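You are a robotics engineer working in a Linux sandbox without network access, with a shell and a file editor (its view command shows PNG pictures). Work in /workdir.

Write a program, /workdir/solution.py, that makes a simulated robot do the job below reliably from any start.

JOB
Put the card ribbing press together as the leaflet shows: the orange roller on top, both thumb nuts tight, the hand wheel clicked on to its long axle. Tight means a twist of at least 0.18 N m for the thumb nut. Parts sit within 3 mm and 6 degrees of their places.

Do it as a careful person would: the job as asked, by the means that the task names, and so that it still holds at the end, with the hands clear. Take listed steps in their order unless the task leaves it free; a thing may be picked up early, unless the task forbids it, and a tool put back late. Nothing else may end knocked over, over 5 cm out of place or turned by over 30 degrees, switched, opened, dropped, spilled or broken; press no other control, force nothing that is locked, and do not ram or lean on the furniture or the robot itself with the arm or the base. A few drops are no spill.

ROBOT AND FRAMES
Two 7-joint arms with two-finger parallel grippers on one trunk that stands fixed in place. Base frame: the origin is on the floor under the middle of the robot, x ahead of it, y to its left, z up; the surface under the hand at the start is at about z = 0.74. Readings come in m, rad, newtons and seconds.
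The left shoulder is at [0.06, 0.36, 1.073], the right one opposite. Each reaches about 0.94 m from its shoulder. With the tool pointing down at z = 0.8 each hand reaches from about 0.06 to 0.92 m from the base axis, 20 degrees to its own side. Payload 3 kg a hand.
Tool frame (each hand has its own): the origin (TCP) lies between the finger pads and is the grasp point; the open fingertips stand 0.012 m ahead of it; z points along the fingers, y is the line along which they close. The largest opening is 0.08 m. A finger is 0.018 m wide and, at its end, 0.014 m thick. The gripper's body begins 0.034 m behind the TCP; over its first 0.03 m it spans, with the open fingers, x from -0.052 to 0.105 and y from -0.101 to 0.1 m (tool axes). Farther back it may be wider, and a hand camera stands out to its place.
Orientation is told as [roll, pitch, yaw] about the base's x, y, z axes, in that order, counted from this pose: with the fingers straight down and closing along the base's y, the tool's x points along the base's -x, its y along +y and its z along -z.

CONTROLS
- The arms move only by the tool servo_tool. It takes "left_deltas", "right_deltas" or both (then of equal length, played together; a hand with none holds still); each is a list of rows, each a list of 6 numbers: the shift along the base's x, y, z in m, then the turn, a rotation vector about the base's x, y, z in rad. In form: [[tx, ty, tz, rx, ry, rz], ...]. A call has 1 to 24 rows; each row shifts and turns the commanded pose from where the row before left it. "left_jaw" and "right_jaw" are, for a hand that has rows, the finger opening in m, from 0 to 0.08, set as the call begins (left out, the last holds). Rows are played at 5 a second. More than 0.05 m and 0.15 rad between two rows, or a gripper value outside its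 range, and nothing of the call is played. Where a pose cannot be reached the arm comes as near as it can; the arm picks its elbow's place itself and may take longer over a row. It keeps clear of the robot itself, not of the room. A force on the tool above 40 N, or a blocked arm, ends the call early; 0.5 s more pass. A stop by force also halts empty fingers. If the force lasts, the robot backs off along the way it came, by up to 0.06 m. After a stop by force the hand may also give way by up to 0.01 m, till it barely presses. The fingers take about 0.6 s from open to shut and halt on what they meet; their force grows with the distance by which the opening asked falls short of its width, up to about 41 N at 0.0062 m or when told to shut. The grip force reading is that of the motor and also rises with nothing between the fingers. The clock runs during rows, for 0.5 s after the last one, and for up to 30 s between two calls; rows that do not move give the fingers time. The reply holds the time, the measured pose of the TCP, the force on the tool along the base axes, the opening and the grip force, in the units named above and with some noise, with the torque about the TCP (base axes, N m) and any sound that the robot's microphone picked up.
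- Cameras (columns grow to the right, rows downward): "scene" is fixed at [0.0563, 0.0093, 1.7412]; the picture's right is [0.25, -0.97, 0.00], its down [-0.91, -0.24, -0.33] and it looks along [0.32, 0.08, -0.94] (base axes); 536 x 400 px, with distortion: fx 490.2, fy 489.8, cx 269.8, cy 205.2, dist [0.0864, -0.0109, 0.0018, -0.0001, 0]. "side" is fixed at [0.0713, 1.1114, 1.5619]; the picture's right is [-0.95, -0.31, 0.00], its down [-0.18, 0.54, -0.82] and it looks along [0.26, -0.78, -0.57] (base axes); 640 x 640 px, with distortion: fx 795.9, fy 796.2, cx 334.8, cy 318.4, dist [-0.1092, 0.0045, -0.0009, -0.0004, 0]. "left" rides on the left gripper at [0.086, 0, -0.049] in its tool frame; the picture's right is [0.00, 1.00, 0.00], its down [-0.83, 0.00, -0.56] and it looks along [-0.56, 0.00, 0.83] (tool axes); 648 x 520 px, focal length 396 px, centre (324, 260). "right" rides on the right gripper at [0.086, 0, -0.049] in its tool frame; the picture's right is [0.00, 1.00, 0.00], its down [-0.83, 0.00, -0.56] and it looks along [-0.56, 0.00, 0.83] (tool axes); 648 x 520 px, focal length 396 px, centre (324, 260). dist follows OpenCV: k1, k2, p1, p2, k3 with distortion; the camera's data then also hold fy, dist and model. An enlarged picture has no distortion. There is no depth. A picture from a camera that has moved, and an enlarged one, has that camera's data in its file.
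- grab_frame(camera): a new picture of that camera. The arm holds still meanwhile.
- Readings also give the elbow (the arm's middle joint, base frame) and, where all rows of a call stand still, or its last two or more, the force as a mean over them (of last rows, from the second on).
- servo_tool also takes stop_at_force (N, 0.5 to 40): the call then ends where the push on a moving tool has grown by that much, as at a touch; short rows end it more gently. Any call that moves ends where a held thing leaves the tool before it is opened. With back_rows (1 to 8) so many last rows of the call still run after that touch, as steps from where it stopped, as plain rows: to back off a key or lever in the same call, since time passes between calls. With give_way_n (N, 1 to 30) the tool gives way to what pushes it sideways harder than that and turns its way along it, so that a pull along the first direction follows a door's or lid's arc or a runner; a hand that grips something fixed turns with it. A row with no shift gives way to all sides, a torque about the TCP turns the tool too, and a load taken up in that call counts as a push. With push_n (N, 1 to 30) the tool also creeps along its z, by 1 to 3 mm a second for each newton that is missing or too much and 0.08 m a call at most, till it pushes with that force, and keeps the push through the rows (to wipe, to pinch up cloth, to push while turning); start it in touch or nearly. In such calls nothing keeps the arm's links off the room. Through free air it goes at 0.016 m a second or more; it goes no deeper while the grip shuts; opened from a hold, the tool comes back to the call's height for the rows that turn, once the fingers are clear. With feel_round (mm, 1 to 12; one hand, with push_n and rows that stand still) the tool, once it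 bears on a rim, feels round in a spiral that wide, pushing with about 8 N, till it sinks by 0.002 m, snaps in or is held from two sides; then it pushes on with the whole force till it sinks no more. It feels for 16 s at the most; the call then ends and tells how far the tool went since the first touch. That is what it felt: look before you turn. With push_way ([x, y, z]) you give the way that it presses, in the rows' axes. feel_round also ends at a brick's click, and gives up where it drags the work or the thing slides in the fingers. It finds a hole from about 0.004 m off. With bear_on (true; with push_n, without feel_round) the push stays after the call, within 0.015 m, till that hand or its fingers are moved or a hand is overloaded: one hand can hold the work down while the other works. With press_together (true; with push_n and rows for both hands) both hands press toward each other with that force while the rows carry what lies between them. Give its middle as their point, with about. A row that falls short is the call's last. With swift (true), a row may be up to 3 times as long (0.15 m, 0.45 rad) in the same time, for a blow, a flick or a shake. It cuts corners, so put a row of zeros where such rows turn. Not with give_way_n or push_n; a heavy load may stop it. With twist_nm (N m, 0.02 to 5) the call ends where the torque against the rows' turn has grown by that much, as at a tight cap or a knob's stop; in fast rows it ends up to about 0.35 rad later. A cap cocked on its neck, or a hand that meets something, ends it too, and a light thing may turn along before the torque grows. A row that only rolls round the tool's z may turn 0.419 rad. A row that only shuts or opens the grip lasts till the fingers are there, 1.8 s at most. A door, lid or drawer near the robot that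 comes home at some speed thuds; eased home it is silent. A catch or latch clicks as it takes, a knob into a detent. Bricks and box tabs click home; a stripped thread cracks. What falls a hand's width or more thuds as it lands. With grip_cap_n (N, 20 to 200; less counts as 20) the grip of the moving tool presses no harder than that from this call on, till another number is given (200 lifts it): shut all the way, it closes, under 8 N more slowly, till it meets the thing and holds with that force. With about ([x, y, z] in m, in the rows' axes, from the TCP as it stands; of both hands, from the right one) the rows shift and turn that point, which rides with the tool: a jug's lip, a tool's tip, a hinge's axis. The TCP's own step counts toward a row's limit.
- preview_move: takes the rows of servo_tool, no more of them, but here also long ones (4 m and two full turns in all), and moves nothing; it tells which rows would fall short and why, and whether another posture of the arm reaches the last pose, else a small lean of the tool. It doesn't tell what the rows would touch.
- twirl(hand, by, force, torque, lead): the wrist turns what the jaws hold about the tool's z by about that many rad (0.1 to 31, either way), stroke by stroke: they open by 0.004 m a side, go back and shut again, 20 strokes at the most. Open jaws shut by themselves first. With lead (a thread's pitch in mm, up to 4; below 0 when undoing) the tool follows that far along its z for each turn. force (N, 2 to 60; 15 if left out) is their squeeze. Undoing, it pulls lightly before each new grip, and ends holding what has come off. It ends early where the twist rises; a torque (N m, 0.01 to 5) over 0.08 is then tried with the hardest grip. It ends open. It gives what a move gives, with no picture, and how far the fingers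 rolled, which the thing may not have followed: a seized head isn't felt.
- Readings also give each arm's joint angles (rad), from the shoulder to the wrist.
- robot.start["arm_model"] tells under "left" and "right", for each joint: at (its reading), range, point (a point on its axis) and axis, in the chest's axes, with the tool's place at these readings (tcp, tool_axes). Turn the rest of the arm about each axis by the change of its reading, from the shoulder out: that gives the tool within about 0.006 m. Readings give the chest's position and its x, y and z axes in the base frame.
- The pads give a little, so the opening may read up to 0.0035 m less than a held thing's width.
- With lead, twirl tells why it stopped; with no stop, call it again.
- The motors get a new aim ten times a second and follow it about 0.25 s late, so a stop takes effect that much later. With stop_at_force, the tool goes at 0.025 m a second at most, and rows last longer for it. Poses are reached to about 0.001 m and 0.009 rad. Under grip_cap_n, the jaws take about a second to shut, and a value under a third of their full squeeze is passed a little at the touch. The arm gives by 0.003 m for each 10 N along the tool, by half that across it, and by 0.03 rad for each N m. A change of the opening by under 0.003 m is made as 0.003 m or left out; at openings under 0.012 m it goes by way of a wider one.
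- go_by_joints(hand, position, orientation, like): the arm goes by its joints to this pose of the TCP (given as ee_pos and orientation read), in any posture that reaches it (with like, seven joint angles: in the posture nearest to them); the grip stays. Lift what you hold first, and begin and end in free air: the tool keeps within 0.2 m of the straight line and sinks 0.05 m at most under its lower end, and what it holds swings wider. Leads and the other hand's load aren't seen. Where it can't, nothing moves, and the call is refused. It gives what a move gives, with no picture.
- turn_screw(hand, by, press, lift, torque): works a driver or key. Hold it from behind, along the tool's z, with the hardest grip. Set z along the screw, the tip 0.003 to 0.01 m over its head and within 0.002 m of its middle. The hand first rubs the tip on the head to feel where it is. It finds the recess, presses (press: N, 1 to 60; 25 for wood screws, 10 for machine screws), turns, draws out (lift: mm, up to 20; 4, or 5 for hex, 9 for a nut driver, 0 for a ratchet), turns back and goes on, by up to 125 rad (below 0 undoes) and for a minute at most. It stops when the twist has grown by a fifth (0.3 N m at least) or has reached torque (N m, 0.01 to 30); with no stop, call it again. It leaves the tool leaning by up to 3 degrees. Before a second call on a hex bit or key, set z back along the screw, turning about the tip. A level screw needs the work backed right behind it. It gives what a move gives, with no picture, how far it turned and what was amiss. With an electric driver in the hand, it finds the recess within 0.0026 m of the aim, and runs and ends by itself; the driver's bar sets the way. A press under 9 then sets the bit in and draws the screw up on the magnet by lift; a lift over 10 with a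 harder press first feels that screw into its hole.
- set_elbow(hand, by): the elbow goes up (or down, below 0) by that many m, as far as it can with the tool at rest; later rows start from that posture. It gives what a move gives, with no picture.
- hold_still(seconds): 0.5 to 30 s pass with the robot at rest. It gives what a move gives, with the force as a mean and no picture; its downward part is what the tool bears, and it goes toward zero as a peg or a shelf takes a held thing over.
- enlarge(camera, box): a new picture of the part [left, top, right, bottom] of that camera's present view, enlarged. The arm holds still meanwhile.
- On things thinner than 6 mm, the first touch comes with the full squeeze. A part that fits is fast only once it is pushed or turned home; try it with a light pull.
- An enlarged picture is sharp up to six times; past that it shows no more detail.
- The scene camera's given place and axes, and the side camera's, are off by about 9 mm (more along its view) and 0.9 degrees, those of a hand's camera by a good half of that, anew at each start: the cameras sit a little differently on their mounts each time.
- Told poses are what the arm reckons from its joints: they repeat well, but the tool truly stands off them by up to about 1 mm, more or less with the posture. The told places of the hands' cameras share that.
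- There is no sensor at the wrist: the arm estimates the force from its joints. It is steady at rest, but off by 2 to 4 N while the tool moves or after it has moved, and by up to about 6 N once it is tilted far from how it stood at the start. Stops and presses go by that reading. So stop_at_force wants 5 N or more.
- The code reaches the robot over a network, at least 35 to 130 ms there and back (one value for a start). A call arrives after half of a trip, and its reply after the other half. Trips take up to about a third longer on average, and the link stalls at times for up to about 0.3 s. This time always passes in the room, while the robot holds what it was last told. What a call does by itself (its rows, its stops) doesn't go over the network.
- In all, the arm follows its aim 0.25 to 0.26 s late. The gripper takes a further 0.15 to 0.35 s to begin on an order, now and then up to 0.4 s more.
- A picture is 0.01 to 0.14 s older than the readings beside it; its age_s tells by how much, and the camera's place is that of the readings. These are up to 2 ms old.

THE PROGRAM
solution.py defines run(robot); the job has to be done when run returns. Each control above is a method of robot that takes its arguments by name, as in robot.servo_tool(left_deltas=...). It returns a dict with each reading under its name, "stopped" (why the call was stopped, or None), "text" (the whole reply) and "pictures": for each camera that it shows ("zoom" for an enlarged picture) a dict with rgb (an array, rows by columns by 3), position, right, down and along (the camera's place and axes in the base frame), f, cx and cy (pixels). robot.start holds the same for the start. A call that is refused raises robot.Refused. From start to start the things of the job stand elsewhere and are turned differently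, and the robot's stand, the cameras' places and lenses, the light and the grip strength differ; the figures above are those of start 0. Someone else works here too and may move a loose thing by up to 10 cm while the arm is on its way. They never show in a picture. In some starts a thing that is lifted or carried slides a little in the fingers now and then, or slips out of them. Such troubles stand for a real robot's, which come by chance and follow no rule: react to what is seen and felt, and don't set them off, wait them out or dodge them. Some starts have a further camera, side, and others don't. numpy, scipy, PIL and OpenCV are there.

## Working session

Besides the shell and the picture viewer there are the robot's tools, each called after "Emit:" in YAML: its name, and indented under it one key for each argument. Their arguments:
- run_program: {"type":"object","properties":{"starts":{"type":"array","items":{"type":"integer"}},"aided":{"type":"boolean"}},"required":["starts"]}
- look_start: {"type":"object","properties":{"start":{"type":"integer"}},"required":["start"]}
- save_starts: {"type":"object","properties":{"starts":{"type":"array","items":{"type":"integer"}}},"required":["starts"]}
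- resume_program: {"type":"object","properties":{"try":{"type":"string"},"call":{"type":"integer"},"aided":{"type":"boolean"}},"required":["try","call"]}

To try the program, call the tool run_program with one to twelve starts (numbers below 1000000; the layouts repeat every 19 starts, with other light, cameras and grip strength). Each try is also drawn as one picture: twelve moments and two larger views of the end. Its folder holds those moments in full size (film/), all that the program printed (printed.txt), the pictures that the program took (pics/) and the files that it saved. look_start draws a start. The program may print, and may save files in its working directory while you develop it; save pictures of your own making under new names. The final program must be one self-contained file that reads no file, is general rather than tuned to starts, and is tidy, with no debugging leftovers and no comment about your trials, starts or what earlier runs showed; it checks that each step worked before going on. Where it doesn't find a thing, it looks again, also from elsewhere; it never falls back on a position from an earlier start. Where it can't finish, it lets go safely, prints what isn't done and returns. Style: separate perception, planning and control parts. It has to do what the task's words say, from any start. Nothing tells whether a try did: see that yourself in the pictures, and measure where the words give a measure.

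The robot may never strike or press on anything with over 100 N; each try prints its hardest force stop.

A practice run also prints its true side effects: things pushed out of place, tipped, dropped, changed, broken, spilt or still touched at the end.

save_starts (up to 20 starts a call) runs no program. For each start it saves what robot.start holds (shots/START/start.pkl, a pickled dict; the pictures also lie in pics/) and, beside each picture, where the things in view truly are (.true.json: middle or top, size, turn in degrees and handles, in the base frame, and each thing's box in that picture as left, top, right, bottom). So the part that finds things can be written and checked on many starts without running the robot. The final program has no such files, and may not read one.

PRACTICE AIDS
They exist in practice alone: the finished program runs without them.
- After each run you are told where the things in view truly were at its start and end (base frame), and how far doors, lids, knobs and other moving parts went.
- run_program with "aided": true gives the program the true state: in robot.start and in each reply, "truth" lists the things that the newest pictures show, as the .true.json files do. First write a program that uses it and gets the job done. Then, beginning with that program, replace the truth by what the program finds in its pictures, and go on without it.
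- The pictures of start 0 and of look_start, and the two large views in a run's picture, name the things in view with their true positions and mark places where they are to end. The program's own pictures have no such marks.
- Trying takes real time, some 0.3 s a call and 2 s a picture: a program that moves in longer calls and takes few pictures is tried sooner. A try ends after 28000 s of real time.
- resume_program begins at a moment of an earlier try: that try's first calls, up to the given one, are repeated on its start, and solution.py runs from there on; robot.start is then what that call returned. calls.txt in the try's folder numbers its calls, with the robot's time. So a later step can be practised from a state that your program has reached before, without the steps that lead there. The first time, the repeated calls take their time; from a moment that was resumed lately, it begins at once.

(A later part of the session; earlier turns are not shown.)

Emit:
resume_program:
  try: "032_start133"
  call: 248
  aided: true

```text
start 133: the program ran to its end; ended at 864 s after 151 calls; force stops 0; side effects: none; picture: runs/034_start133/film.png
truly, at the start (base frame, m): press frame middle [0.484, 0.109, 0.802], turned -89.0 degrees; bearing block middle [0.569, 0.462, 0.763], turned 138.0 degrees; bearing block middle [0.277, 0.354, 0.763], turned 74.0 degrees; bearing block middle [0.582, 0.235, 0.763], turned -116.0 degrees; bearing block middle [0.272, 0.304, 0.763], turned 57.0 degrees; ribbed roller middle [0.364, 0.376, 0.765], turned 0.0 degrees; ribbed roller middle [0.374, -0.173, 0.765], turned 6.0 degrees; feed platform middle [0.456, 0.443, 0.777], turned -16.0 degrees; feed platform middle [0.586, -0.174, 0.777], turned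 17.0 degrees; top plate middle [0.352, 0.037, 0.756], turned 89.0 degrees; thumb nut middle [0.362, 0.251, 0.755], turned 39.0 degrees; thumb nut middle [0.277, 0.097, 0.755], turned -109.0 degrees; hand wheel middle [0.46, -0.222, 0.776], turned -92.0 degrees; black project board middle [0.424, 0.107, 0.751], turned -89.0 degrees; ribbing press leaflet middle [0.765, 0.145, 0.873], turned -87.0 degrees; folded teal t-shirt middle [0.595, -0.482, 0.771], turned -89.0 degrees
truly, at the end (base frame, m): press frame middle [0.484, 0.108, 0.802], turned -89.0 degrees; bearing block middle [0.482, 0.183, 0.787], turned 91.0 degrees; bearing block middle [0.485, 0.033, 0.817], turned -89.0 degrees; bearing block middle [0.482, 0.184, 0.817], turned 91.0 degrees; ribbed roller middle [0.483, 0.108, 0.792], turned 1.0 degrees; ribbed roller middle [0.483, 0.1, 0.822], turned 1.0 degrees; feed platform middle [0.437, 0.107, 0.791], turned -89.0 degrees; feed platform middle [0.53, 0.109, 0.791], turned 91.0 degrees; top plate middle [0.484, 0.109, 0.84], turned 92.0 degrees; thumb nut middle [0.463, 0.183, 0.855], turned -28.0 degrees; thumb nut middle [0.277, 0.097, 0.755], turned -109.0 degrees; hand wheel middle [0.46, -0.222, 0.776], turned -161.0 degrees; black project board middle [0.424, 0.107, 0.751], turned -89.0 degrees; ribbing press leaflet middle [0.765, 0.145, 0.873], turned -87.0 degrees
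servo 0 0.03 0.24T(0.17) 0.04T(0.28) 0.32(0.2) | -20.0 fr -89.0 
servo 0 0.06 0.33(0.15) 0.32(0.06) 0.07T(0.16) | -20.0 fr -89.0 
servo 0 0.1 0.32(0.17) 0.32(0.01) 0.15T(0.21) | -20.0 fr -89.0 
servo 1 0.15 0.01T(0.0) 0.02T(0.03) 0.02T(0.05) 0.02T(-0.05) | -19.0 fr -89.0 
servo 1 0.19 0.20T(0.04) 0.01T(0.0) 0.01T(-0.02) 0.01T(-0.07) | -19.0 fr -89.0 
servo 1 0.23 0.01T(0.09) 0.02T(0.05) 0.02T(0.03) 0.01T(0.03) | -20.0 fr -89.0 
servo 1 0.27 0.01T(0.06) 0.02T(-0.02) 0.02T(0.0) 0.01T(-0.05) | -22.0 fr -89.0 
servo 1 0.32 0.01T(0.04) 0.03T(0.13) 0.02T(0.07) 0.01T(0.18) | -22.0 fr -89.0 
servo 1 0.4 0.32(0.08) 0.23T(0.14) 0.32(0.27) | -24.0 fr -89.0 
60 0.3 0.30T(14s) 0.99(8s) 0.02T(13s) 0.99(7s) | -25.0 fr -89.0 
60 0.4 0.99(7s) 0.99(7s) 0.99(8s) 0.99(7s) | -27.0 fr -89.0 
60 0.6 0.99(7s) 0.99(7s) 0.99(7s) | -28.0 fr -89.0
```

```bash
cd /workdir && wc -l src/*.py && cat src/e_control.py
```

```text
   219 src/a_geometry.py
   255 src/b_models.py
   718 src/c_perception.py
   557 src/d_planning.py
   174 src/e_control.py
   531 src/f_job.py
  2454 total


# ======================================================================================
# Control: one hand
# ======================================================================================

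STILL = [0.0] * 6
TOUCH = 8  # newtons
STROKE = 150 * DEG  # of twirl
WRIST_MARGIN = 70 * DEG  # nearer to the end of the wrist's roll, the tool may stray


class Setback(Exception):
    """A step went wrong in a way that a fresh look and another attempt may put right."""


class FellShort(Setback):
    """The arm could not get to where it was sent."""


class ShutIn(Setback):
    """A part lies where the fingers cannot get round it."""


class Link:
    """The robot's controls and its newest readings."""

    def __init__(self, robot):
        self.robot = robot
        self.reading = robot.start
        self.heard = ""  # the sounds that the microphone has picked up

    def __call__(self, control, **arguments):
        try:
            reply = getattr(self.robot, control)(**arguments)
        except self.robot.Refused as refusal:
            raise Setback(f"{control} was refused: {refusal}") from refusal
        if "left_ee_pos" in reply:
            self.reading = reply
        self.heard += reply.get("heard") or ""
        return reply


def rows_along(path, pace):
    """Rows for servo_tool that follow the poses, starting and ending gently. Full pace is 1."""
    efforts = [max(distance(a, b) / 0.045, angle(a, b) / 0.14, 1e-6) / pace for a, b in zip(path, path[1:])]
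    marks = np.r_[0, np.cumsum(efforts)]
    count = int(marks[-1]) + 2
    strides = np.minimum(np.minimum(np.arange(count), np.arange(count)[::-1]) + 1, 2)
    places = np.interp(np.r_[0, np.cumsum(strides)] / strides.sum() * marks[-1], marks, np.arange(len(path)))
    legs = np.minimum(places.astype(int), len(path) - 2)
    poses = [blend(path[leg], path[leg + 1], place - leg) for leg, place in zip(legs, places)]
    return [np.r_[b[:3, 3] - a[:3, 3], rotvec(b @ inverse(a))].tolist() for a, b in zip(poses, poses[1:])]


class Hand:
    def __init__(self, link, arm):
        self.link, self.arm, self.name = link, arm, arm.name
        self.side = np.sign(arm.points[0, 1])
        self.mount = NOMINAL_MOUNT
        self.load = None  # the part that it holds, with its pose in the tool's axes
        self.grip = None

    def read(self, name):
        return np.array(self.link.reading[f"{self.name}_{name}"])

    @property
    def pose(self):
        return pose_of(self.read("ee_pos"), Rotation.from_euler("xyz", self.read("orientation")).as_matrix()) @ POINTING_DOWN

    @property
    def opening(self):
        return float(self.read("opening"))

    @property
    def wound_up(self):
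        """Whether the elbow or the wrist has rolled far out of the easy posture."""
        return np.any(np.abs(self.read("joint angles")[[2, 4]]) > (0.5, 1))

    @property
    def roll_left(self):
        """How far the wrist can still roll the way that tightens a nut."""
        return max(self.arm.roll_sense * (end[6] - self.read("joint angles")[6]) for end in (self.arm.low, self.arm.high))

    @property
    def points(self):
        """Points on the hand and on what it holds."""
        points = hand_points(round(self.opening, 2))
        return points if self.load is None else np.vstack([points, apply(self.load.pose, self.load.kind.cloud)])

    @property
    def carried(self):
        """The bodies that ride before the camera, in the tool's axes."""
        return [(FINGER, pose) for pose in finger_poses(self.opening)] + ([self.load.body] if self.load else [])

    @property
    def present_grip(self):
        return Grip(self.grip.hold, inverse(self.load.pose))

    def play(self, rows, jaw=None, **options):
        """Plays rows and tells why they were stopped, if they were."""
        if jaw is not None:
            options[f"{self.name}_jaw"] = float(min(jaw, WIDEST_OPENING))
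        for start in range(0, len(rows), 24):
            stopped = self.link("servo_tool", **{f"{self.name}_deltas": rows[start:start + 24]}, **options)["stopped"]
            if stopped:
                return stopped
        return None

    def move(self, *path, pace=0.5, jaw=None):
        """Moves through free air and comes to rest."""
        stopped = self.play(rows_along([self.pose, *path], pace) + [STILL], jaw)
        if stopped:
            raise Setback(stopped.split(";")[0])
        if distance(self.pose, path[-1]) > 6 * MM or angle(self.pose, path[-1]) > 3 * DEG:
            self.play(rows_along([self.pose, path[-1]], 0.3) + [STILL])
        if distance(self.pose, path[-1]) > 6 * MM:
            self.arm.shunned.append(path[-1])
            raise FellShort(f"the {self.name} hand fell short")

    def rise(self, by, pace=0.3):
        """Goes straight up, as far as the arm allows."""
        with contextlib.suppress(FellShort):
            self.move(raised(self.pose, by), pace=pace)

    def unwind(self, goal):
        """Goes to a pose in free air by the joints, into the arm's easy posture."""
        self.link("go_by_joints", hand=self.name, position=goal[:3, 3].tolist(),
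                  orientation=Rotation.from_matrix((goal @ POINTING_DOWN)[:3, :3]).as_euler("xyz").tolist(),
                  like=self.arm.solve(goal[None])[0][0].tolist())

    def feel(self, *path, force=TOUCH):
        """Moves slowly till the end or a touch, and tells how far from the end it stopped."""
        self.play(rows_along([self.pose, *path], 0.11), stop_at_force=force)
        return distance(self.pose, path[-1])

    def set_jaw(self, opening):
        self.play([STILL], jaw=opening)

    def roll(self, by, about=np.eye(4)):
        """Turns the tool round the z of these axes, which are given in its own."""
        self.move(*self.pose @ about @ nudges(0, 0, 0, 0, 0, np.linspace(0, by, 12)) @ inverse(about), pace=1.0)

    def twirl(self, by, torque):
        """Screws on what is between the open fingers. Tells how far they rolled till it bore the torque, if it did."""
        lacking = min(by, STROKE) + WRIST_MARGIN - self.roll_left
        if lacking > 0:
            self.roll(-lacking)
        reply = self.link("twirl", hand=self.name, by=by, lead=NUT_PITCH, torque=torque)
        return reply["fingers rolled"] if "torque asked for" in (reply["stopped"] or "") else np.inf

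    def has(self, grip):
        """Whether the shut fingers stand as wide as this grip needs."""
        return -4.5 < self.opening / MM - grip.hold.width < 2

    def picture(self, box=None):
        if box is None:
            return self.link("grab_frame", camera=self.name)["pictures"][self.name]
        return self.link("enlarge", camera=self.name, box=[int(side) for side in box])["pictures"]["zoom"]

    def view(self, box=None):
        tool = self.pose
        return View(self.picture(box), tool @ self.mount, [(shape, tool @ pose) for shape, pose in self.carried[:2]])

    def view_of_pixels(self, pixels):
        """An enlarged view that holds these pixels of the plain one."""
        low, high = np.clip([pixels.min(axis=0), pixels.max(axis=0)], 0, PICTURE_SIZE)
        half = np.clip(np.max((high - low + 30) * 1.15 / PICTURE_SIZE), 1 / 6, 1) * PICTURE_SIZE / 2
        middle = np.clip((low + high) / 2, half, PICTURE_SIZE - half)
        return self.view(np.r_[middle - half, middle + half])

    def view_of(self, points):
        local = apply(inverse(self.pose @ self.mount), points)
        return self.view_of_pixels(FOCAL_LENGTH * local[:, :2] / np.maximum(local[:, 2:], 0.01) + PICTURE_SIZE / 2)
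```

```bash
cd /workdir && sed -n 1,420p src/f_job.py
```

```text
# ======================================================================================
# Control: the job
# ======================================================================================

# Where the left and the right hand look over the board from: x and y from its middle.
LOOKOUTS = (((-0.04, 0.22), (-0.04, -0.22)), ((0.06, 0.38), (0.04, -0.04)), ((0.04, 0.04), (0.06, -0.38)),
            ((-0.12, 0.3), (-0.12, -0.3)))
TIGHT, FIRM = 0.19, 0.3  # newton metres: what a nut has to bear, and what it is given if the grip allows
NUT_GRIP = shift(z=NUT.holds[0].point[2] * MM + PAD_MIDDLE) @ POINTING_DOWN
WHEEL_PUSH = 30  # newtons
PUSH_STEP = 3 * MM
AIMS = (0, 0, 1.8 * MM, -1.8 * MM)  # how far aside a part is offered to its seat, till it goes in
ATTEMPTS = 7


class Fitter:
    """Puts the press together."""

    def __init__(self, robot):
        self.link = Link(robot)
        chest = pose_of(robot.start["chest position"], Rotation.from_matrix(robot.start["chest axes"]).as_matrix().T)
        self.arms = [Arm(name, robot.start["arm_model"][name], chest) for name in HANDS]
        self.hands = {arm: Hand(self.link, arm) for arm in self.arms}
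        self.scene = None
        self.wheel_clicked = False

    def other(self, hand):
        return next(other for other in self.hands.values() if other is not hand)

    # ---------- Getting about

    def travel(self, hand, goal, jaw=None):
        terrain = Terrain(self.scene)
        if hand.load:
            hand.move(*plan_carry(hand.arm, terrain, hand.points, hand.load, hand.pose, goal), pace=0.4)
        else:
            hand.move(*plan_path(hand.arm, terrain, hand.points, hand.pose, goal), pace=1.0, jaw=jaw)

    def park(self, hand):
        goal = shift(0.27, hand.side * 0.72, 1.08) @ turn(z=hand.side) @ POINTING_DOWN
        if distance(hand.pose, goal) > 0.03:
            try:
                self.travel(hand, goal)
            except FellShort:
                hand.rise(max(goal[2, 3] - hand.pose[2, 3], 0.01), pace=0.8)
            if distance(hand.pose, goal) > 0.03 or hand.wound_up:
                hand.unwind(goal)

    # ---------- Looking

    def first_look(self):
        """Learns how the cameras sit on the hands, and where the board and the leaflet are."""
        for hand in self.hands.values():
            hand.move(raised(hand.pose, 1.15 - hand.pose[2, 3]), pace=1.0)
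        for x, y, z in ((0.4, 0.22, 1.25), (0.5, 0.26, 1.2), (0.44, 0.3, 1.28)):
            for hand in sorted(self.hands.values(), key=lambda hand: hand.side * hand.pose[1, 3]):
                hand.move(shift(x, hand.side * y, z) @ turn(y=12 * DEG) @ POINTING_DOWN, pace=1.0, jaw=WIDEST_OPENING)
            views = []
            for hand in self.hands.values():
                wide = hand.picture()
                found = fit_mount(wide, [hand.picture(box) for box in FINGER_BOXES], hand.opening)
                if found.match > 0.45:
                    hand.mount = found.pose
                    views.append(View(wide, hand.pose @ hand.mount, [(shape, hand.pose @ at) for shape, at in hand.carried]))
            board = find_board(views) if len(views) == len(HANDS) else None
            if board and board.match > 0.3:
                board = raised(board.pose, TABLE_HEIGHT + BOARD_THICKNESS - board.pose[2, 3])
                leaflet = find_leaflet(views, board)
                if leaflet.match > 0.3:
                    self.scene = Scene(board, leaflet.pose)
                    return
        raise Setback("the cameras do not show the fingers, the board and the leaflet")

    def views_of(self, hand, thing, count):
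        """Views of the thing from several sides, taken one by one as they are asked for."""
        self.park(self.other(hand))
        for tool in plan_viewpoints(hand.arm, self.scene, thing, hand.mount, hand.carried,
                                    0.2 + thing.kind.shape.radius / 2)[:count]:
            with contextlib.suppress(FellShort):
                self.travel(hand, tool, jaw=WIDEST_OPENING)
            yield hand.view()

    def overviews(self):
        """Views by hand, taken as they are asked for: from the lookouts, then from all round the frame."""
        for places in LOOKOUTS:
            goals = {hand: plan_lookout(hand.arm, self.scene, *place) for hand, place in zip(self.hands.values(), places)}
            for hand in sorted(goals, key=lambda hand: hand.side * (hand.pose[1, 3] - goals[hand][1, 3])):
                with contextlib.suppress(FellShort):
                    self.travel(hand, goals[hand], jaw=WIDEST_OPENING)
            yield {hand: hand.view() for hand in goals}
        for hand in self.hands.values() if self.scene.frame else ():
            yield from ({hand: view} for view in self.views_of(hand, self.scene.frame, 7))

    def survey(self):
        """Finds the frame and all loose parts anew, from as many places as it takes."""
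        scene = self.scene
        found, doubtful = copy.copy(scene), []
        found.parts = [scene.frame] + scene.built_in if scene.built_in else []
        for number, views in enumerate(self.overviews()):
            if found.built_in:
                found.follow_frame(best_fit(find_frame(found, [view], 0.12) for view in views.values()))
            if number == 0:
                found.parts = [part for part in found.parts if not knocked_out(part, views.values(), found)]
            for hand, view in views.items():
                doubtful += find_parts(view, hand.view_of_pixels, found)
            if not found.missing():
                break
        found.fill_up([(1, part) for part in scene.built_in] + doubtful)
        scene.parts = found.parts
        if scene.frame is None:
            raise Setback("the frame was not found")

    def sight_frame(self, views):
        """Brings the frame's pose up to date, and tells whether the views show it."""
        return self.scene.follow_frame(find_frame(self.scene, views, 0.02))

    def sight_load(self, hand):
        """Brings up to date how the part lies in the hand, and gives the view."""
        load = hand.load
        if not hand.has(hand.grip):
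            raise Setback(f"the {load.kind.name} has slipped")
        view = hand.view()
        found = find_in_hand(load, view, hand.pose)
        if found.match < 0.35:
            raise Setback(f"the {load.kind.name} has shifted in the hand")
        load.pose = load.kind.nearest(inverse(hand.pose) @ found.pose, load.pose)
        view.blockers.append((load.kind.shape, found.pose))
        return view

    def sits(self, part, seat, views):
        """Whether one of the views shows the part in its seat. Else the part gets the pose that they show."""
        for view in views:
            if self.sight_frame([view]):
                place = self.scene.frame.pose @ seat.pose
                found = find_in_seat(part, seat, view, self.scene)
                if found.match > FAIR_MATCH and found.edges > 15:
                    if distance(found.pose, place) < 3 * MM and part.kind.turned(found.pose, place) < 5 * DEG:
                        return True
                    part.pose = found.pose
        return False

    def confirm(self, hand, part, seat):
        """Draws the hand back from a part that it has let go, and looks whether the part sits in its seat."""
        hand.rise(0.06)
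        if not self.sits(part, seat, itertools.chain([hand.view()], self.views_of(hand, part, 2))):
            raise Setback(f"the {part.kind.name} does not sit right")
        self.scene.note_seated(part, seat)

    # ---------- Taking and leaving parts

    def reach_for(self, hand, transfer):
        """Brings the open fingers round the part, unless a close look finds that it lies otherwise than planned."""
        part, grip, scene = transfer.part, transfer.grip, self.scene
        way = plan_way_in(part.kind, transfer.source, grip)

        def tool_at(height):
            return shift(*height * way) @ part.kind.nearest(part.pose, transfer.source) @ grip.tool

        self.park(self.other(hand))
        self.travel(hand, tool_at(HOVER), jaw=grip.opening)
        above = hand.view()
        for view in itertools.chain([above], self.views_of(hand, part, 3)):
            found = find_again(part, view, scene)
            if found.match > 0.45:
                break
        else:
            raise Setback(f"the {part.kind.name} is not where it was")
        part.pose = found.pose
        if distance(part.pose, transfer.source) > 6 * MM or part.kind.turned(part.pose, transfer.source) > 7 * DEG:
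            return False
        if view is not above:
            self.travel(hand, tool_at(HOVER), jaw=grip.opening)
        hand.move(tool_at(0.03))
        close = hand.view_of(apply(part.pose, part.kind.shape.corners))
        if fit_lying(part.kind, part.pose, close, scene.around(part)).match < 0.35:
            return False
        part.pose = fit(part.kind.shape, part.pose, [view, close], 2 * MM, scene.around(part),
                        (0.005, 0.005, 0.002, 0.03, 0.03, 0.1), np.eye(4)).pose
        if hand.feel(tool_at(0.022), tool_at(0)) > 2.5 * MM:
            scene.failed_grips.append(tool_at(0))
            raise Setback(f"the hand met something on its way to the {part.kind.name}")
        return True

    def reach(self, planner):
        """Brings open fingers round a part as the planner proposes, and gives the hand and the plan."""
        for _ in range(4):
            transfer = planner()
            if not np.isfinite(transfer.cost):
                raise ShutIn("there is no way to take the part")
            if self.reach_for(self.hands[transfer.arm], transfer):
                return self.hands[transfer.arm], transfer
        raise Setback(f"the {transfer.part.kind.name} could not be made out")

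    def take(self, planner):
        """Takes up a part as the planner proposes, and gives the hand and the plan."""
        hand, transfer = self.reach(planner)
        part, grip = transfer.part, transfer.grip
        way_out = part.pose[:3, 2] if part in dict(self.scene.arrivals(WHEEL_SEATS, 1)) else UP
        hand.set_jaw(0)
        if not hand.has(grip):
            hand.set_jaw(max(grip.opening, hand.opening + FINGER_ROOM))
            self.scene.failed_grips.append(hand.pose)
            raise Setback(f"the fingers missed the {part.kind.name}")
        self.scene.parts.remove(part)
        hand.load, hand.grip = Thing(part.kind, inverse(grip.tool)), grip
        hand.move(shift(*0.025 * way_out) @ hand.pose, pace=0.2)
        self.sight_load(hand)
        return hand, transfer

    def let_go(self, hand, slide=0.0):
        """Opens the fingers a little and gives the part, which is back in the scene."""
        part = Thing(hand.load.kind, raised(hand.pose @ hand.load.pose, -slide))
        hand.set_jaw(max(hand.grip.opening, hand.opening + FINGER_ROOM))
        hand.load = None
        self.scene.parts.append(part)
        return part

    def put_down(self, hand, target=None):
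        """Lays the part on the board: at the target if the grip allows, else wherever it does."""
        for _ in range(3):
            if target is None:
                target = plan_putting_down(hand.arm, self.scene, hand.load.kind, hand.present_grip, hand.pose)
            self.travel(hand, raised(target, 0.03) @ inverse(hand.load.pose))
            with contextlib.suppress(Setback):
                self.sight_load(hand)
            tool = target @ inverse(hand.load.pose)
            if can_place(hand.arm, self.scene, hand.present_grip, raised(target, 3 * MM)):
                break
            target = None
        hand.feel(raised(tool, 0.02), raised(tool, -MM))
        self.let_go(hand)
        hand.rise(HOVER)

    def hand_over(self, giver, transfer):
        """Passes the part to the other hand, and gives that hand."""
        taker, grip, kind = self.other(giver), transfer.onward.grip, giver.load.kind
        waiting = transfer.onward.source @ grip.tool @ shift(z=-STAND_OFF)
        self.travel(giver, transfer.target @ transfer.grip.tool)
        self.sight_load(giver)
        self.travel(taker, waiting, jaw=grip.opening)
        tool = kind.nearest(giver.pose @ giver.load.pose, transfer.onward.source) @ grip.tool
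        taker.move(tool @ shift(z=-0.035))
        if taker.feel(tool) < 2.5 * MM:
            taker.set_jaw(0)
        if not taker.has(grip):
            taker.set_jaw(grip.opening)
            taker.move(waiting)
            raise Setback(f"the {kind.name} could not be handed over")
        giver.set_jaw(giver.grip.opening)
        giver.load, taker.load, taker.grip = None, Thing(kind, inverse(grip.tool)), grip
        giver.move(giver.pose @ shift(z=-STAND_OFF))
        self.park(giver)
        self.sight_load(taker)
        return taker

    def drag_free(self, parts):
        """Draws a part over the board under the fingertips, so that one of these can be taken."""
        plan = cheapest(plan_dragging(self.arms, self.scene, part) for part in parts)
        if np.isfinite(plan.cost):
            hand, tool = self.hands[plan.arm], plan.source @ plan.grip.tool
            self.park(self.other(hand))
            self.travel(hand, raised(tool, HOVER), jaw=plan.grip.opening)
            if hand.feel(raised(tool, -5 * MM)) < 0.012:
                pressing = raised(hand.pose, -2 * MM)
                hand.feel(pressing, plan.target @ inverse(plan.source) @ pressing, force=25)
            hand.rise(HOVER)

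    def bring(self, seats, *extra_costs):
        """Gets a part for one of the seats into a hand, in a grip that can seat it."""
        def planner():
            parts = self.scene.loose(seats[0].kind)
            if not parts:
                raise Setback(f"no {seats[0].kind.name} was found")
            return plan_transfer(self.arms, self.scene, parts, seats, *extra_costs)

        for _ in range(5):
            try:
                hand, transfer = self.take(planner)
            except ShutIn:
                self.drag_free(self.scene.loose(seats[0].kind))
                raise
            if transfer.seat:
                return hand, transfer
            if transfer.onward:
                self.put_down(self.hand_over(hand, transfer))
            else:
                self.put_down(hand, transfer.target)
        raise Setback(f"the {seats[0].kind.name} could not be turned the right way up")

    # ---------- Building parts in

    def approach(self, hand, transfer, aside=0.0):
        """A function that gives the tool's pose for a gap between the part and the place where it is let go.

        aside moves that place the way in which the part could have swung unseen between the pads.
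        """
        seat = transfer.seat
        place = seat.kind.nearest(raised(seat.pose, transfer.slide), inverse(self.scene.frame.pose) @ transfer.target)
        place = shift(*aside * np.cross(seat.way_out, (place @ transfer.grip.tool)[:3, 1])) @ place
        return lambda gap: self.scene.frame.pose @ shift(*gap * seat.way_out) @ place @ inverse(hand.load.pose)

    def line_up(self, hand, tool_at, gap):
        """Brings the part to this gap from its place, by sight."""
        peek = plan_peek(hand.arm, self.scene, tool_at(gap + 0.045), hand.mount, hand.carried)
        self.travel(hand, peek)
        views = [self.sight_load(hand)]
        if not self.sight_frame(views):
            raise Setback("the frame is not where it was")
        if distance(peek, tool_at(gap + 0.045)) > 0.03:
            self.travel(hand, tool_at(gap + 0.03))
        hand.move(tool_at(gap))
        views.append(self.sight_load(hand))
        if not self.sight_frame(views):
            raise Setback("the frame is not where it was")
        if not has_room(self.scene, tool_at(1.5 * MM), hand.grip.opening):
            raise Setback(f"the {hand.load.kind.name} has slid too far in the fingers")

    def lower_in(self, hand, transfer, short=2.5 * MM):
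        """Lowers the part into the frame, to no more than short above the place where it is let go."""
        entry = transfer.seat.depth - transfer.slide
        for aside in AIMS:
            tool_at = self.approach(hand, transfer, aside)
            self.line_up(hand, tool_at, entry + 8 * MM)
            if hand.feel(tool_at(entry + 3 * MM), tool_at(-0.5 * MM)) < short:
                return
            hand.move(tool_at(entry + 0.02), pace=0.2)
        raise Setback(f"the {hand.load.kind.name} does not go in")

    def build_in(self, seats):
        hand, transfer = self.bring(seats)
        self.lower_in(hand, transfer)
        self.confirm(hand, self.let_go(hand, transfer.slide), transfer.seat)

    def build_in_orange_roller(self, seats):
        """Its long axle goes to the end of the frame where the wheel can best be pushed on."""
        self.build_in([seats[wheel_end(self.arms, self.scene)]])

    def screw_on(self, seats):
        """Runs a nut down its stud till it is tight."""
        nut, seat = next(self.scene.arrivals(seats, 1), (None, None))
        if nut:
            hand, _ = self.reach(lambda: plan_transfer(self.arms, self.scene, [nut], [seat]))
        else:
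            hand, nut, seat = self.start_nut(seats)
        self.tighten(hand, nut, self.scene.frame.pose @ seat.pose)
        self.confirm(hand, nut, seat)

    def start_nut(self, seats):
        """Sets a nut on a stud, and starts it on the thread with a turn about its own axis."""
        hand, transfer = self.bring(seats)
        self.lower_in(hand, transfer, short=8 * MM)
        hand.roll(-np.clip(hand.roll_left - 0.4, 0.1, 2.6), hand.load.pose)
        return hand, self.let_go(hand), transfer.seat

    def tighten(self, hand, nut, place):
        nut.pose = raised(place, nut.pose[2, 3] - place[2, 3])
        for _ in range(9):
            upright = shift(*nut.position[:2], max(nut.position[2], place[2, 3]))
            hand.move(NUT.nearest(upright, hand.pose @ inverse(NUT_GRIP)) @ NUT_GRIP)
            rolled = hand.twirl(31, TIGHT)
            found = find_on_stud(place, hand.pose, hand.view())
            if found.match < FAIR_MATCH:
                raise Setback("the thumb nut has come off its stud")
            nut.pose, gap = found.pose, found.pose[2, 3] - place[2, 3]
            if np.isfinite(rolled) and gap < 2 * MM:
                hand.twirl(1, FIRM)
                if hand.twirl(1, TIGHT) < 0.15:
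                    return
            elif np.isfinite(rolled):  # cross-threaded
                self.link("twirl", hand=hand.name, by=-3, lead=-NUT_PITCH, force=40)
                hand.set_jaw(hand.grip.opening)
        raise Setback("the thumb nut does not get tight")

    def brace(self, helper, seat, hand, tool):
        """Holds the press by its top plate, clear of the other hand's pose."""
        scene = self.scene
        plan = plan_brace(helper.arm, scene, seat, hand.arm, tool)
        if not np.isfinite(plan.cost):
            raise Setback("there is no way to hold the press")
        hold = inverse(scene.frame.pose) @ plan.source @ plan.grip.tool
        self.travel(helper, raised(scene.frame.pose @ hold, 0.06), jaw=plan.grip.opening)
        self.sight_frame([helper.view()])
        if helper.feel(raised(scene.frame.pose @ hold, 0.03), scene.frame.pose @ hold) > 3 * MM:
            raise Setback("the hand met something on its way to the top plate")
        helper.set_jaw(0)
        if not helper.has(plan.grip):
            raise Setback("the fingers missed the top plate")

    def click_on(self, hand, tool_at, depth):
        """Slides the wheel over the axle, pushes harder step by step and eases off. Tells whether it clicked."""
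        def clicked():
            return max(self.link.heard.rfind("snap"), self.link.heard.rfind("click")) > self.link.heard.rfind("pop")

        self.link.heard = ""
        gap = hand.feel(tool_at(depth + 4 * MM), tool_at(-4 * MM)) - 4 * MM
        if gap > depth - 6 * MM:
            return False
        step, steps = np.r_[(tool_at(0) - tool_at(PUSH_STEP))[:3, 3], 0, 0, 0], 0
        while not clicked() and steps < 9 and np.linalg.norm(hand.read("wrist_force")) < WHEEL_PUSH:
            if hand.play([step.tolist(), STILL]):
                return clicked()
            steps += 1
        hand.play([(-step).tolist()] * (steps - clicked() * round(gap / PUSH_STEP)))
        return clicked()

    def push_on(self, seats):
        """One hand holds the press while the other pushes the wheel on till it clicks."""
        scene = self.scene
        seat = next(seat for seat, roller in zip(seats, ORANGE_ROLLER_SEATS) if scene.occupant(roller))
        hand, transfer = self.bring([seat], bracing_costs(self.arms, scene, seat))
        helper, tool_at = self.other(hand), self.approach(hand, transfer)
        self.line_up(hand, tool_at, seat.depth + 0.02)
        self.brace(helper, seat, hand, tool_at(0))
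        for aside in AIMS:
            tool_at = self.approach(hand, transfer, aside)
            self.line_up(hand, tool_at, seat.depth + 8 * MM)
            if self.click_on(hand, tool_at, seat.depth):
                break
```

```bash
cd /workdir && sed -n 420,540p src/f_job.py; cat dev/x_tq.py; grep -n "def find_on_stud" -A32 src/c_perception.py; grep -n "NUT" src/b_models.py src/d_planning.py
```

```text
                break
            hand.move(tool_at(seat.depth + 0.02), pace=0.2)
        else:
            raise Setback("the hand wheel does not click on")
        self.wheel_clicked = True
        hand.move(tool_at(0), pace=0.1)  # draws the roller back to the middle of its play
        self.sight_frame([self.sight_load(hand)])
        hand.move(shift(*np.clip((tool_at(0) - hand.pose)[:3, 3], -1.5 * MM, 1.5 * MM)) @ hand.pose, pace=0.1)
        wheel = self.let_go(hand)
        self.withdraw(helper)
        self.park(helper)
        self.confirm(hand, wheel, seat)

    # ---------- The whole job

    def make_room(self, seats):
        """Moves away the loose parts that filling the seats would shut in."""
        for part in parts_shut_in(self.arms, self.scene, seats):
            def planner():
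                return plan_setting_aside(self.arms, self.scene.with_filled(seats), part)

            if np.isfinite(planner().cost):
                hand, transfer = self.take(planner)
                self.put_down(hand, transfer.target)

    def withdraw(self, hand):
        """Opens a hand that carries nothing, and lifts it clear."""
        if hand.pose[2, 3] < TABLE_HEIGHT + 0.14:
            if hand.read("grasp_force") > 5:
                hand.set_jaw(hand.opening + 2 * FINGER_ROOM)
            hand.rise(0.06)

    def free_hands(self):
        """Gets both hands empty and clear of the work."""
        for hand in sorted(self.hands.values(), key=lambda hand: hand.load is not None):
            if hand.load and self.wheel_clicked:
                self.let_go(hand)
            if hand.load:
                self.park(self.other(hand))
                hand.set_jaw(0)
            if hand.load and hand.opening > MM:
                self.put_down(hand)
            else:
                hand.load = None
                self.withdraw(hand)
            if self.scene and hand.wound_up:
                self.park(hand)

    def persist(self, action, recovery):
        """Does the action, and after each setback frees the hands, recovers and tries again."""
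        for attempt in range(ATTEMPTS):
            try:
                if attempt:
                    self.free_hands()
                    recovery()
                return action()
            except Setback as setback:
                print(f"Setback: {setback}")
                if attempt == ATTEMPTS - 1:
                    raise

    def next_step(self):
        """The free seats of the leaflet's first step that is not done, and the way to fill one."""
        for seats, count, action in ((LOWER_BLOCK_SEATS, 2, self.build_in), (GREY_ROLLER_SEATS, 1, self.build_in),
                                     (PLATFORM_SEATS, 2, self.build_in), (UPPER_BLOCK_SEATS, 2, self.build_in),
                                     (ORANGE_ROLLER_SEATS, 1, self.build_in_orange_roller),
                                     (PLATE_SEATS, 1, self.build_in), (NUT_SEATS, 2, self.screw_on),
                                     (WHEEL_SEATS, 1, self.push_on)):
            free = [seat for seat in seats if not self.scene.occupant(seat)]
            if len(seats) - len(free) < count:
                return free, action
        return [], None

    def fit_next_part(self):
        seats, action = self.next_step()
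        if seats:
            self.make_room(seats)
            action(seats)

    def look_again(self):
        """Surveys the table after a setback. A part may have come to sit in its seat all the same."""
        self.survey()
        for part, seat in self.scene.arrivals(self.next_step()[0], 0):
            if part.kind not in (NUT, WHEEL) or self.wheel_clicked:
                self.scene.note_seated(part, seat)

    def assemble(self):
        if self.scene is None:
            self.persist(self.first_look, self.free_hands)
            self.persist(self.survey, self.free_hands)
            self.scene.note_cradles()
        for _ in range(2 * sum(kind.count for kind in KIT)):
            self.persist(self.fit_next_part, self.look_again)

    def stand_clear(self):
        self.free_hands()
        for hand in self.hands.values() if self.scene else ():
            self.park(hand)

    def left_to_do(self):
        built_in = [part.kind for part in self.scene.built_in] if self.scene else []
        return [kind.name for kind in KIT if kind is not FRAME and built_in.count(kind) < kind.count]


def run(robot):
    fitter = Fitter(robot)
    with contextlib.suppress(Setback):
        fitter.assemble()
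    with contextlib.suppress(Setback):
        fitter.persist(fitter.stand_clear, fitter.free_hands)
    left = fitter.left_to_do()
    print(f"Not finished. Still to be fitted: {', '.join(left)}" if left else "The press is assembled.")
def _EXPERIMENT(robot):
    f=Fitter(robot); h=[x for x in f.hands.values() if x.name==_H][0]
    home=h.pose[:3,3].copy()
    def ang():
        v=h.view(); T=v.truth or []
        n=min((t for t in T if 'nut' in t['name']),key=lambda t:np.linalg.norm(home-t['centre'])); fr=[t for t in T if 'frame' in t['name']]
        return f"{n['yaw']} fr {fr[0]['yaw'] if fr else None}"
    def centre():
        h.move(NUT.nearest(shift(*home)@shift(z=-NUT_GRIP[2,3]),h.pose@inverse(NUT_GRIP))@NUT_GRIP)
        lacking=2.6-h.roll_left
        if lacking>0: h.roll(-lacking-1.5)
    for shut,tq,n in ((0,0.03,3),(0,0.06,3),(0,0.1,3),(1,0.15,4),(1,0.19,4),(1,0.23,4),(1,0.27,4),(1,0.32,4),(1,0.4,3)):
        out=[]
        for k in range(n):
            centre()
            if shut: h.set_jaw(0)
            a=h.pose
            s=h.play([[0,0,0,0,0,-0.02]]*16,twist_nm=tq)
            out.append(f"{angle(a,h.pose):.2f}{'T' if s else ''}({h.read('ft_torque')[2]})")
            if shut: h.set_jaw(0.038)
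        _print('servo',shut,tq,*out,'|',ang(),f.link.heard)
    for force,tq,n in ((60,0.3,4),(60,0.4,4),(60,0.6,3)):
        out=[]
        for k in range(n):
            centre(); t=f.link.reading['time']
            r=f.link('twirl',hand=h.name,by=1,lead=NUT_PITCH,torque=tq,force=force)
            out.append(f"{r['fingers rolled']:.2f}{'T' if 'torque asked' in (r['stopped'] or '') else (r['stopped'] or '')[:30]}({r['time']-t:.0f}s)")
        _print(force,tq,*out,'|',ang(),f.link.heard)
614:def find_on_stud(place, tool, view):
615-    """Finds a nut anywhere on the stud over its place. The fingers may have drawn the stud to their middle."""
616-    return best_fit(fit(NUT.shape, shift(*over[:2, 3], place[2, 3] + gap * MM), [view], 2 * MM, (),
617-                        (0.7 * MM, 0.7 * MM, 3 * MM, 0.02, 0.02, 0.02))
618-                    for over in (place, tool) for gap in range(0, 8, 2))
619-
620-
621-# ---------- What is known of the table
622-
623-class Scene:
624-    """The things on the table, as last seen. A part that is being carried is not among them."""
625-
626-    def __init__(self, board, leaflet):
627-        self.board, self.leaflet = board, leaflet
628-        self.floor = board[2, 3]
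629-        self.fixtures = [Thing(BOARD, board), Thing(LEAFLET_SPACE, leaflet)]
630-        self.parts = []
631-        self.failed_grips = []  # poses of the tool at which a part could not be taken
632-
633-    @property
634-    def frame(self):
635-        return next((part for part in self.parts if part.kind is FRAME), None)
636-
637-    @property
638-    def built_in(self):
639-        return [part for part in self.parts if part.seat]
640-
641-    def beyond_board(self, point):
642-        return (np.abs(apply(inverse(self.board), point)[:2]) - BOARD_HALF).max()
643-
644-    def on_table(self, points):
645-        """Which points lie over the open table, where a part could be."""
646-        local, by_leaflet = apply(inverse(self.board), points), apply(inverse(self.leaflet), points)
src/b_models.py:11:NUT_PITCH = 1.0
src/b_models.py:165:NUT = Kind("thumb nut", nut_shape(), "brass", 2, round=True, rests=((0, 0, 1), (0.6, 0, 0.8), (0, 0, -1), (1, 0, 0)),
src/b_models.py:169:KIT = (FRAME, PLATE, ORANGE_ROLLER, PLATFORM, GREY_ROLLER, WHEEL, BLOCK, NUT)
src/b_models.py:235:NUT_SEATS = pair_of_seats(NUT, (75, 19.5, 107.5), 6.5)
src/d_planning.py:209:    return grip.hold.for_seating and (kind is not NUT or grip.tool[2, 2] < -0.99)
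src/d_planning.py:440:    finished = scene.with_filled(PLATFORM_SEATS + PLATE_SEATS + NUT_SEATS)
```

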